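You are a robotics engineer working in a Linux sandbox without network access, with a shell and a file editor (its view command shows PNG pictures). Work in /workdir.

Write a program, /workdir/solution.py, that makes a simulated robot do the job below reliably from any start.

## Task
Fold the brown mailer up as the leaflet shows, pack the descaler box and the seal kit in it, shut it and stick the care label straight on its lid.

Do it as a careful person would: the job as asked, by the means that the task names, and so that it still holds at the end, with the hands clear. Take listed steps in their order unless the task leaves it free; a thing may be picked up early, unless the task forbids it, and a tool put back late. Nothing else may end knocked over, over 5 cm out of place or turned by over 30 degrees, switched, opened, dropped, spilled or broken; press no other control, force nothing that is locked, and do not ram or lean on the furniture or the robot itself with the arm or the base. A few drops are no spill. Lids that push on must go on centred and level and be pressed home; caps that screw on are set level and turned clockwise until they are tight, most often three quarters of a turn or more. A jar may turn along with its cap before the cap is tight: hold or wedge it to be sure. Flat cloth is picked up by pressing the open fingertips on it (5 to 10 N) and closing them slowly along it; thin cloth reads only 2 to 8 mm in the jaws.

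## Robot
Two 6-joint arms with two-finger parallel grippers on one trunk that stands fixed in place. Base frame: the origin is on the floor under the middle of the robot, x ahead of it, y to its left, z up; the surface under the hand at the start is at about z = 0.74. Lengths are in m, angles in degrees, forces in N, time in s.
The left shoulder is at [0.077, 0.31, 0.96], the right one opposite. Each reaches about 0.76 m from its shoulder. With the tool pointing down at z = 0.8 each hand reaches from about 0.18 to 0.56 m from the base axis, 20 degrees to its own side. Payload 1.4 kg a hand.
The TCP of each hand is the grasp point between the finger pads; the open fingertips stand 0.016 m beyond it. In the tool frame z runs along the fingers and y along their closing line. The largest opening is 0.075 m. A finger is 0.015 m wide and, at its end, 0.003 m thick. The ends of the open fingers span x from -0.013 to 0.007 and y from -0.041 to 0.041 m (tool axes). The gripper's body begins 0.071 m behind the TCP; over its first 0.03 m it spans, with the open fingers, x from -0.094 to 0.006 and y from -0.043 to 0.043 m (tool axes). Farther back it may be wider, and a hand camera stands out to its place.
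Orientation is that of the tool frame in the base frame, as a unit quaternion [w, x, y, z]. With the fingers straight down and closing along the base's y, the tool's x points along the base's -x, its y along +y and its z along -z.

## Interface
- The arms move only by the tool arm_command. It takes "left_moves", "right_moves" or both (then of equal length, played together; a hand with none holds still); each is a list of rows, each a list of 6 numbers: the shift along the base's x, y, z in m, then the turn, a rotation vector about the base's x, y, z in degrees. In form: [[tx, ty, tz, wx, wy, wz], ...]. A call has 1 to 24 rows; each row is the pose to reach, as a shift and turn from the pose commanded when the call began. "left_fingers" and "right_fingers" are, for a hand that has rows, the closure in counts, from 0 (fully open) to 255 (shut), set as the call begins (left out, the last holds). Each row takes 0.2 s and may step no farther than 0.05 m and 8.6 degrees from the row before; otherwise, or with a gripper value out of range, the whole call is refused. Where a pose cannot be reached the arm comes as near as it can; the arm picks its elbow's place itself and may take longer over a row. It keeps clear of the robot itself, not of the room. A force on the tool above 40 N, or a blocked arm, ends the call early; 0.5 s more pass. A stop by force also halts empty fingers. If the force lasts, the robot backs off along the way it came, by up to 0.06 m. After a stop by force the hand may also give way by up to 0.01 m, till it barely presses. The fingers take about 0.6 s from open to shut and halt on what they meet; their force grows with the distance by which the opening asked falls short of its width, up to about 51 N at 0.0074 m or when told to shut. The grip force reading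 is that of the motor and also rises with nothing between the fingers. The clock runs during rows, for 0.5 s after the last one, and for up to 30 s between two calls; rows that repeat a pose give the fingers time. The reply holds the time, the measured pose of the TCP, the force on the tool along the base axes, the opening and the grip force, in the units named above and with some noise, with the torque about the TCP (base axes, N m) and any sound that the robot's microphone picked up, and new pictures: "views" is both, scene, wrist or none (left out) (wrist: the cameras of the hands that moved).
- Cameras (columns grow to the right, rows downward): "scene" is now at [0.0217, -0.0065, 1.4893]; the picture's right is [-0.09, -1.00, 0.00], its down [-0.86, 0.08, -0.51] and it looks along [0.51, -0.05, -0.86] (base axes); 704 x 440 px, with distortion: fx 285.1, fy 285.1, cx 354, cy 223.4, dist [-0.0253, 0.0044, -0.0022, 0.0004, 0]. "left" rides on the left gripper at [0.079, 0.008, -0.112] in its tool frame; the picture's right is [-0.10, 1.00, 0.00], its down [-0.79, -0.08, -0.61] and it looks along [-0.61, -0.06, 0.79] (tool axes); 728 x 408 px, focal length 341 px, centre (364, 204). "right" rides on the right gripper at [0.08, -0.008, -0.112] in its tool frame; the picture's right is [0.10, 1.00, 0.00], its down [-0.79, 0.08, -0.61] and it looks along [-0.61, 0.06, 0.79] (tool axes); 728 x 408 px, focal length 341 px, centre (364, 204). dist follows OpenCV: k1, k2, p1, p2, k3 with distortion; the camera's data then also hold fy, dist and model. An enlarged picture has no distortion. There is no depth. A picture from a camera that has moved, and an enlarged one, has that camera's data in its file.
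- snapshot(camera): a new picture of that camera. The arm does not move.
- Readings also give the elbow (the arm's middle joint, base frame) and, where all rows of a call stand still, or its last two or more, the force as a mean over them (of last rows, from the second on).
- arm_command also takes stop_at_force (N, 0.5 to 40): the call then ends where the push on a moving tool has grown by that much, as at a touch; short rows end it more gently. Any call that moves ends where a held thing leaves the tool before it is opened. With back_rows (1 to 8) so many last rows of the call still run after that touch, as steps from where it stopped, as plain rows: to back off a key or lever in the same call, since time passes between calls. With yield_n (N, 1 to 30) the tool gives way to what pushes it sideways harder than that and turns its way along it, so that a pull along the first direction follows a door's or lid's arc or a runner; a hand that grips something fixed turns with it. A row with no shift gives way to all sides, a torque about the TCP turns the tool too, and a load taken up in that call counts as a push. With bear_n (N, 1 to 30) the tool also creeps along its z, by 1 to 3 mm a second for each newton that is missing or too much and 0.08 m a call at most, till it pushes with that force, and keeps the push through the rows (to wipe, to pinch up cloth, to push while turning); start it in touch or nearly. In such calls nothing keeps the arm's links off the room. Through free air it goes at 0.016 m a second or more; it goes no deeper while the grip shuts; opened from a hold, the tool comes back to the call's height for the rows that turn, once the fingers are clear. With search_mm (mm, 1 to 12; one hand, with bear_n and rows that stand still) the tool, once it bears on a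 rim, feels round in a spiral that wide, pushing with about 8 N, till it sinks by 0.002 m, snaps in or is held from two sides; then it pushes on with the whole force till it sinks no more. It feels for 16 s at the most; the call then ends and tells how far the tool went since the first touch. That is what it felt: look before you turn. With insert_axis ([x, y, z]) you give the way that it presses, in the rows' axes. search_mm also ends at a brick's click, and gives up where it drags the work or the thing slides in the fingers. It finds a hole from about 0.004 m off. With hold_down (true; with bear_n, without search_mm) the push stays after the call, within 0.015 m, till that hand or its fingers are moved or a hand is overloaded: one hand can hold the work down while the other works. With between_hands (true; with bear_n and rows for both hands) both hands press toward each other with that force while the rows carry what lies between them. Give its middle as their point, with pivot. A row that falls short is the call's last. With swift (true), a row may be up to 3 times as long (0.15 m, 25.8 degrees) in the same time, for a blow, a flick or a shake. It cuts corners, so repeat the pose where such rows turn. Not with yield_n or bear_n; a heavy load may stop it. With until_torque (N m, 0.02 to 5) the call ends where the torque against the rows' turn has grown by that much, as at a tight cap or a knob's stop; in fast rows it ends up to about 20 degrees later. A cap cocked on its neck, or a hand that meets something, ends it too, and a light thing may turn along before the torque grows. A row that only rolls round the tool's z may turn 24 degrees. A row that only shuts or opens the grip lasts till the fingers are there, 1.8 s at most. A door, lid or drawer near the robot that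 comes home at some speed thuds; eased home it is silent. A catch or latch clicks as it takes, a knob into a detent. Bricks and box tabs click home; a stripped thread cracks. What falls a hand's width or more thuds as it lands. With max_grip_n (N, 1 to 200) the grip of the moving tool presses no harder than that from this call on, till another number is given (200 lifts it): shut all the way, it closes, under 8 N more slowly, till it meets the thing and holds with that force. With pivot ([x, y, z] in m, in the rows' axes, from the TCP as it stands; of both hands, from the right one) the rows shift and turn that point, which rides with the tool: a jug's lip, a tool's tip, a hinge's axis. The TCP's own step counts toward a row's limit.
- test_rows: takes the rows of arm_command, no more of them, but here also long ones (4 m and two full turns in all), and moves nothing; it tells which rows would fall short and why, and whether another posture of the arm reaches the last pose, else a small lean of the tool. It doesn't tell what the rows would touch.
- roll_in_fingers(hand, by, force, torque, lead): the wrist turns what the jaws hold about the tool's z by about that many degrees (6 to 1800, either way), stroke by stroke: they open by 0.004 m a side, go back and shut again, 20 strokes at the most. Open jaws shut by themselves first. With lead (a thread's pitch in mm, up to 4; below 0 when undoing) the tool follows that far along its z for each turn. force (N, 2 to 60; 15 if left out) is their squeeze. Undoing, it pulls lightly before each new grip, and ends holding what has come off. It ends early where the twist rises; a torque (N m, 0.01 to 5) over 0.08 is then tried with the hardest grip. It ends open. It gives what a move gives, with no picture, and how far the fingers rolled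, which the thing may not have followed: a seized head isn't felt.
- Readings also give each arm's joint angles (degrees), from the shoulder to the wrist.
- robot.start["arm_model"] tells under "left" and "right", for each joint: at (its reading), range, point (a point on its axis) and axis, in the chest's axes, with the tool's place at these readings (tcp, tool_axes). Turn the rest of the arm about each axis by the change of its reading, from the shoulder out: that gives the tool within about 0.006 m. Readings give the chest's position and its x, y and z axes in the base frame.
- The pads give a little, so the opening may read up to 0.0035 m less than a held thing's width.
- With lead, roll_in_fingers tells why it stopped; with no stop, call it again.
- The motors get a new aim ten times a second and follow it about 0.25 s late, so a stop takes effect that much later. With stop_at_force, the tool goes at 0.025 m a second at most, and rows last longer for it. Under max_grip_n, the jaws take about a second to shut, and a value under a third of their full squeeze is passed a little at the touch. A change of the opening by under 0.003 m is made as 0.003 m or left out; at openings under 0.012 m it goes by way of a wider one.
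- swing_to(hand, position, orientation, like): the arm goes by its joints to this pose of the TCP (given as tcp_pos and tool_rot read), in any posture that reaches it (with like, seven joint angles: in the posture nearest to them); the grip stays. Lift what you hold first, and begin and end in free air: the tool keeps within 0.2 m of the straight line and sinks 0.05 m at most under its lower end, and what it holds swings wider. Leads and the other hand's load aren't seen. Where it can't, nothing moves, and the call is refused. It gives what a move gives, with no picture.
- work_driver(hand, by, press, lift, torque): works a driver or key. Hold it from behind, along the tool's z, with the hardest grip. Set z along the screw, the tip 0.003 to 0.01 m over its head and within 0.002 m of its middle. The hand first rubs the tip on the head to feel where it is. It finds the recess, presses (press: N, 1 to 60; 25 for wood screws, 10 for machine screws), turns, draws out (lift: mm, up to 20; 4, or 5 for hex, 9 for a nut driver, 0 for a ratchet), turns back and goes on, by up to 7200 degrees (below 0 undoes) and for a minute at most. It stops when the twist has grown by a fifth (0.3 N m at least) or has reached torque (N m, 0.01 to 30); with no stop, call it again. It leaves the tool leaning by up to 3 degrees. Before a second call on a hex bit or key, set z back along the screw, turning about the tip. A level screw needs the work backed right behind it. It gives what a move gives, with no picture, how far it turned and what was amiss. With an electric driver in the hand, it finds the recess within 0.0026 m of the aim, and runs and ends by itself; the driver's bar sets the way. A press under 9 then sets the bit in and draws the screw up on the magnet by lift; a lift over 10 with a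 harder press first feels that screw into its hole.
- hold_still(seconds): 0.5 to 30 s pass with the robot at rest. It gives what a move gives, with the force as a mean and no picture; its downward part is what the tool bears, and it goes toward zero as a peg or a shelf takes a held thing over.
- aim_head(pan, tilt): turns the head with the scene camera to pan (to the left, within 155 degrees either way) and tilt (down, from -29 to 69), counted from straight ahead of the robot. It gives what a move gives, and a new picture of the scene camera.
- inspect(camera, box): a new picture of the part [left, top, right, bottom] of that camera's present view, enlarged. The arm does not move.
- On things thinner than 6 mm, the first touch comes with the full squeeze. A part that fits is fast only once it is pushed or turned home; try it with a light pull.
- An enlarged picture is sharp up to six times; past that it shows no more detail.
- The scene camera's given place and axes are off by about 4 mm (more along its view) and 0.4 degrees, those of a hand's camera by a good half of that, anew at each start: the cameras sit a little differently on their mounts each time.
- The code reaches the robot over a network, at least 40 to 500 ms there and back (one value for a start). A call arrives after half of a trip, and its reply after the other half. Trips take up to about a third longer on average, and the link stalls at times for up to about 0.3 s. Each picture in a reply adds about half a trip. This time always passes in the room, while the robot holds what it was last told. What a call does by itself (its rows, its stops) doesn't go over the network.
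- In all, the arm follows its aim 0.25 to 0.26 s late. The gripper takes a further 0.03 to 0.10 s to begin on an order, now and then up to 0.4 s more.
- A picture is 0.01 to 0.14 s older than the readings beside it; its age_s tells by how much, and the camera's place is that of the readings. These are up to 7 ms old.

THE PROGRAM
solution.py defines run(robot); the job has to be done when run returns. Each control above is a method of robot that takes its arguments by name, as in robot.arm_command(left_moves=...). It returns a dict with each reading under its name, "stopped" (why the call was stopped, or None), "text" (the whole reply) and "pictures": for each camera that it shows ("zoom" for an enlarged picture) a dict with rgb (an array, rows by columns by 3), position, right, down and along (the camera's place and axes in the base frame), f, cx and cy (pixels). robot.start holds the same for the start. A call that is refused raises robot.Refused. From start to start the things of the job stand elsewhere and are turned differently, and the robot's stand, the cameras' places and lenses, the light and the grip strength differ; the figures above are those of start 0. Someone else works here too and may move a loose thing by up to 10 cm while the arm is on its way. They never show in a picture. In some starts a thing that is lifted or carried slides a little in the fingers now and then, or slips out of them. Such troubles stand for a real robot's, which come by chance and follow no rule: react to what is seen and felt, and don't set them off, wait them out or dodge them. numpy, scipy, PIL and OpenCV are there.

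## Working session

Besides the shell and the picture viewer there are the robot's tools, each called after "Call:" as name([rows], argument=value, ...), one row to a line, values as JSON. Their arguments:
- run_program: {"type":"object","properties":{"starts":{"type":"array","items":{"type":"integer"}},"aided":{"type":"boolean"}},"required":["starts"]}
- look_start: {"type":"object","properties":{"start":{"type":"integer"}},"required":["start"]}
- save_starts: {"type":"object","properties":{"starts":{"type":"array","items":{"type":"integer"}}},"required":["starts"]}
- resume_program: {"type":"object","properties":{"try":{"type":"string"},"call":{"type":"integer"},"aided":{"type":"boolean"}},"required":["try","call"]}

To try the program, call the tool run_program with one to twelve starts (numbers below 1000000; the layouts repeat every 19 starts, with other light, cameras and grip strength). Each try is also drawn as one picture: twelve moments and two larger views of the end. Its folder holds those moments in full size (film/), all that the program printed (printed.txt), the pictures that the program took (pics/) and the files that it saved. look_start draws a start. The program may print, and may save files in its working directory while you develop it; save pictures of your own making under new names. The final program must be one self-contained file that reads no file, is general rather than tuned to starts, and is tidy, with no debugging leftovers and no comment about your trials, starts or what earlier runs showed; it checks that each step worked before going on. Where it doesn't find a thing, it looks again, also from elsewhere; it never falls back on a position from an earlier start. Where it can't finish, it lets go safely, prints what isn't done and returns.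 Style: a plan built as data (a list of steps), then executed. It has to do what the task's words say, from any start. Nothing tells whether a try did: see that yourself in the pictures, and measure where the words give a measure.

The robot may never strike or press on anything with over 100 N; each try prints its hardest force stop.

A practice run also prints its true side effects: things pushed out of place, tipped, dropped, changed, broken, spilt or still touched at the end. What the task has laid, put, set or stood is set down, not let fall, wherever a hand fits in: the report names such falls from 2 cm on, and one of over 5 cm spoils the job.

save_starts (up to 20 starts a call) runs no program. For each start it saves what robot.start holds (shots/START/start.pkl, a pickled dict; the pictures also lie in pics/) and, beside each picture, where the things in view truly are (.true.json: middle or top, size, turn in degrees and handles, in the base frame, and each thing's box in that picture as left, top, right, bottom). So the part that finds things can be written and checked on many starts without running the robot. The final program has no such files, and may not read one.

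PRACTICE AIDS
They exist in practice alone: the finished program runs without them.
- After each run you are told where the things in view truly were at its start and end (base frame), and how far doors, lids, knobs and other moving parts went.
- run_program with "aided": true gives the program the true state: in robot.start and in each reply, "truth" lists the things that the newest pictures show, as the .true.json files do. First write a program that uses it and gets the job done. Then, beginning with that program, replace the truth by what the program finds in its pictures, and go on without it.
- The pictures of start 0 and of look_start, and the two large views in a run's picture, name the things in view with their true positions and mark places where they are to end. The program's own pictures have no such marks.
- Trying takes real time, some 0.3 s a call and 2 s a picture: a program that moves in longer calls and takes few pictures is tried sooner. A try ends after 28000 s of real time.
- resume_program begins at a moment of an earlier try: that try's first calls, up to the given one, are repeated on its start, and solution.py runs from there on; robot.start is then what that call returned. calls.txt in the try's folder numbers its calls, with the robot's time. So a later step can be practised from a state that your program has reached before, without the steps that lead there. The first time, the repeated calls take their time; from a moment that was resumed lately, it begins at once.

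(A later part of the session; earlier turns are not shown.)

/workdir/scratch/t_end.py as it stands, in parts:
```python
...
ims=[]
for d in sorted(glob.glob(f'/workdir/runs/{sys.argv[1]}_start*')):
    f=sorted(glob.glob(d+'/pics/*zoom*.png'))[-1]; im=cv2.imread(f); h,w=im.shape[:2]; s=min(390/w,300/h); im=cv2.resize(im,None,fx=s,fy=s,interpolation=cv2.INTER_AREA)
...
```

View /workdir/scratch/v1.png

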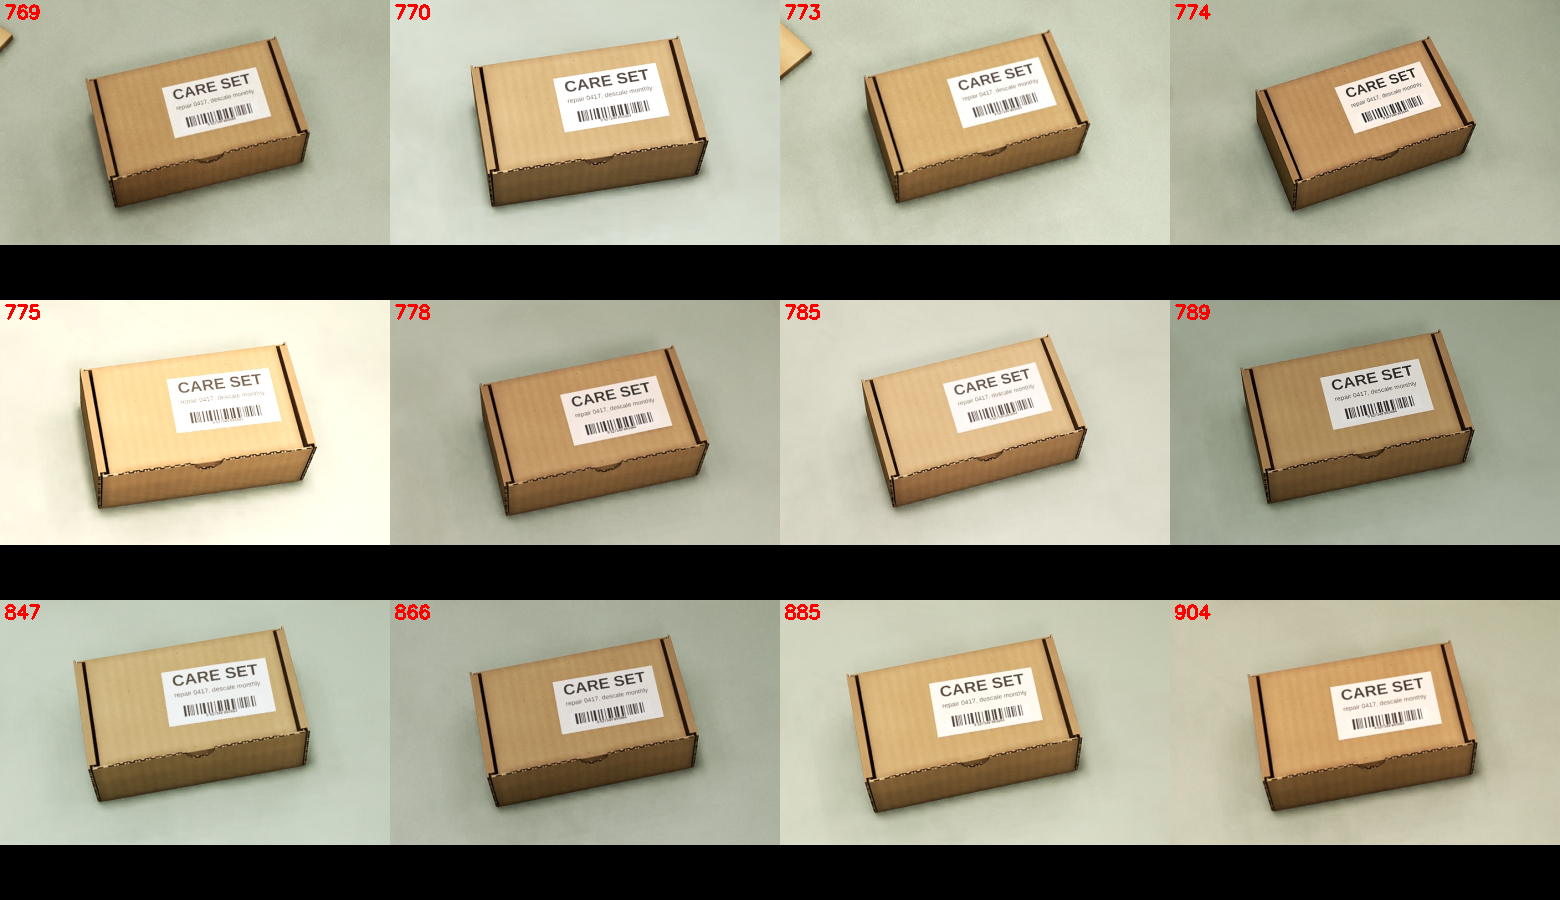

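```bash
cd /workdir; cat > scratch/t_packed.py <<'E'
import glob,cv2,numpy as np,sys
ims=[]
for d in sorted(glob.glob(f'/workdir/runs/{sys.argv[1]}_start*')):
    best=None
    for f in sorted(glob.glob(d+'/pics/*_zoom.png'))[-24:]:
        im=cv2.imread(f); h,w=im.shape[:2]; c=im[h//4:,w//4:3*w//4].astype(int); b,g,r=c[...,0],c[...,1],c[...,2]
        red=((r>1.9*g)&(r>90)).mean(); green=((g>1.6*r)&(g>50)).mean()
        if min(red,green)>.002: best=im
    h,w=best.shape[:2]; sc=min(390/w,300/h); im=cv2.resize(best,None,fx=sc,fy=sc,interpolation=cv2.INTER_AREA)
    c=np.zeros((300,390,3),np.uint8); c[:im.shape[0],:im.shape[1]]=im[:300,:390]; cv2.putText(c,d.split('start')[1],(4,18),0,.6,(0,0,255),2); ims.append(c)
cv2.imwrite('/workdir/scratch/v2.png',np.vstack([np.hstack(ims[i:i+4]) for i in range(0,len(ims),4)]))
E
python3 scratch/t_packed.py 138; grep -n -i -E "open\(|pickle|truth|debug|start [0-9]|trial|\brun [0-9]|DEV|TODO|time\.sleep" solution.py | head; grep -n "print(" solution.py; python3 -m pyflakes solution.py 2>&1 | head; cmp solution.py runs/138_start847/solution.py && echo same; sed -n 1,30p solution.py
```

```text
729:        def misfit(trial):
730:            view, faces = model(trial)
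732:            return np.r_[gaps[found], (trial - guess) / spread]
921:            trials = np.tile(values, ((high - low) // 3 + 1, 1))
922:            trials[:, index] = np.linspace(low, high, len(trials))
923:            values = max([values, *trials], key=score)
1714:                print(f"Trying again to {step.task}, as {trouble}.")
2202:            print(f"Stopped, as {trouble}. Not done: {'; '.join(step.task for step in PLAN[number:])}.")
2204:    print("The mailer is folded, packed, shut and labelled.")
python3.13: No module named pyflakes
same
"""Folds a card mailer with two arms, packs it, shuts it and sticks a label on its lid.

Lengths are in mm, with z counted from the table top, and angles in degrees.
The mailer's frame has u along its length to the right and v toward its lid.
"""
import re
from collections import namedtuple
from contextlib import suppress
from copy import copy
from itertools import islice

import cv2
import numpy as np
from scipy.ndimage import distance_transform_edt, map_coordinates
from scipy.optimize import least_squares
from scipy.spatial.transform import Rotation

RIGHT, LEFT = 1, -1
HAND = {RIGHT: "right", LEFT: "left"}


class Trouble(Exception):
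    """Something keeps a step from going on."""


class OutOfReach(Trouble):
    """A movement was not begun, since a hand cannot reach all of it."""


# ---------------------------------------------------------------- geometry
```

View /workdir/scratch/v2.png

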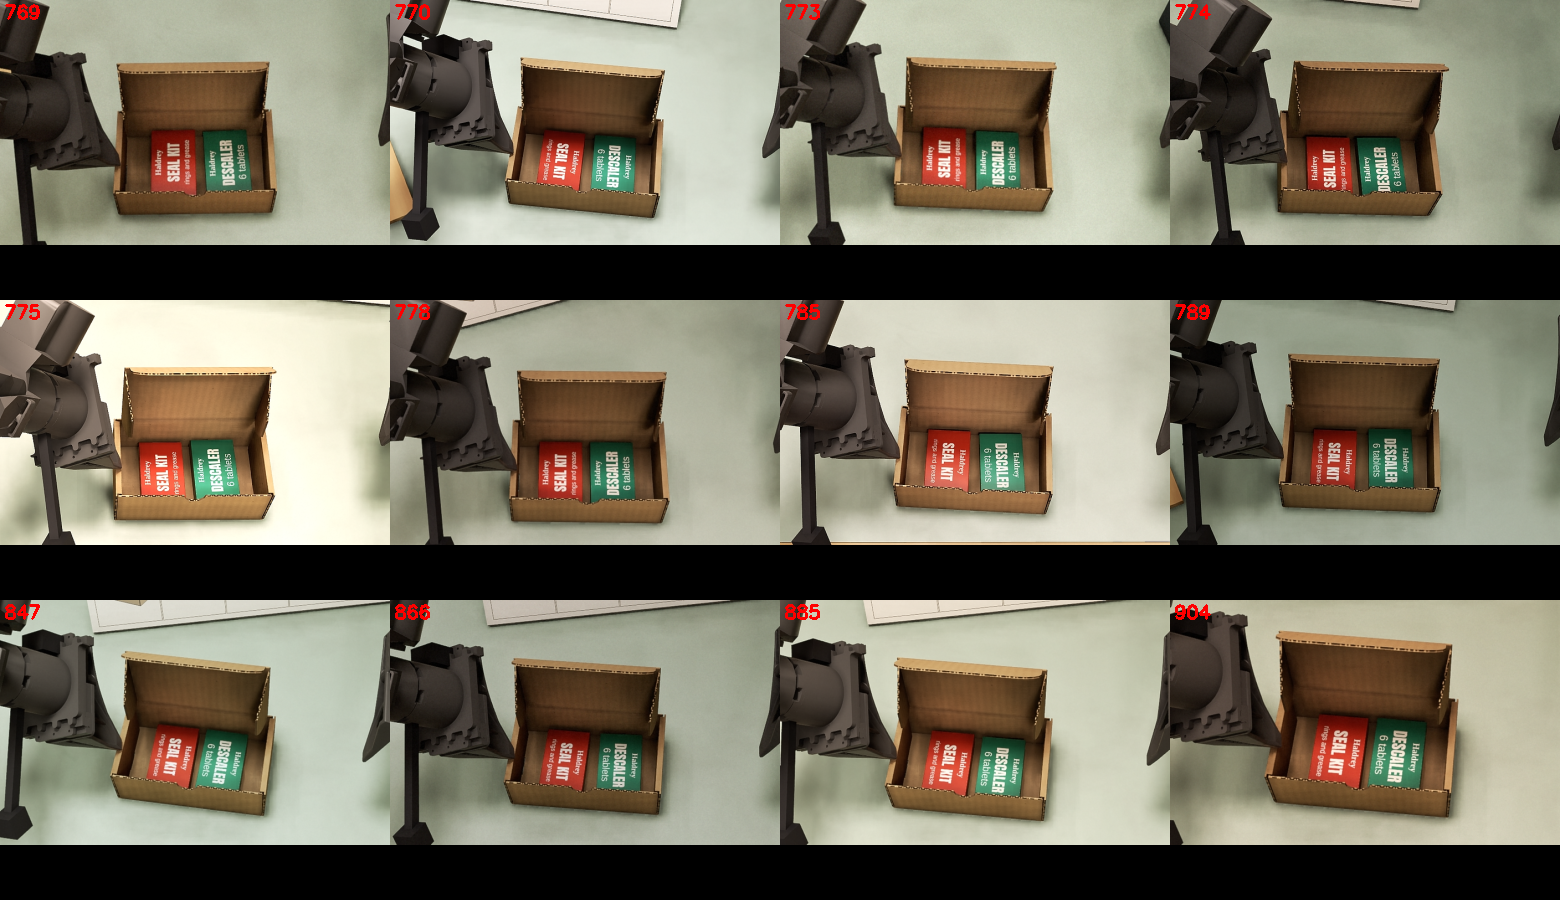

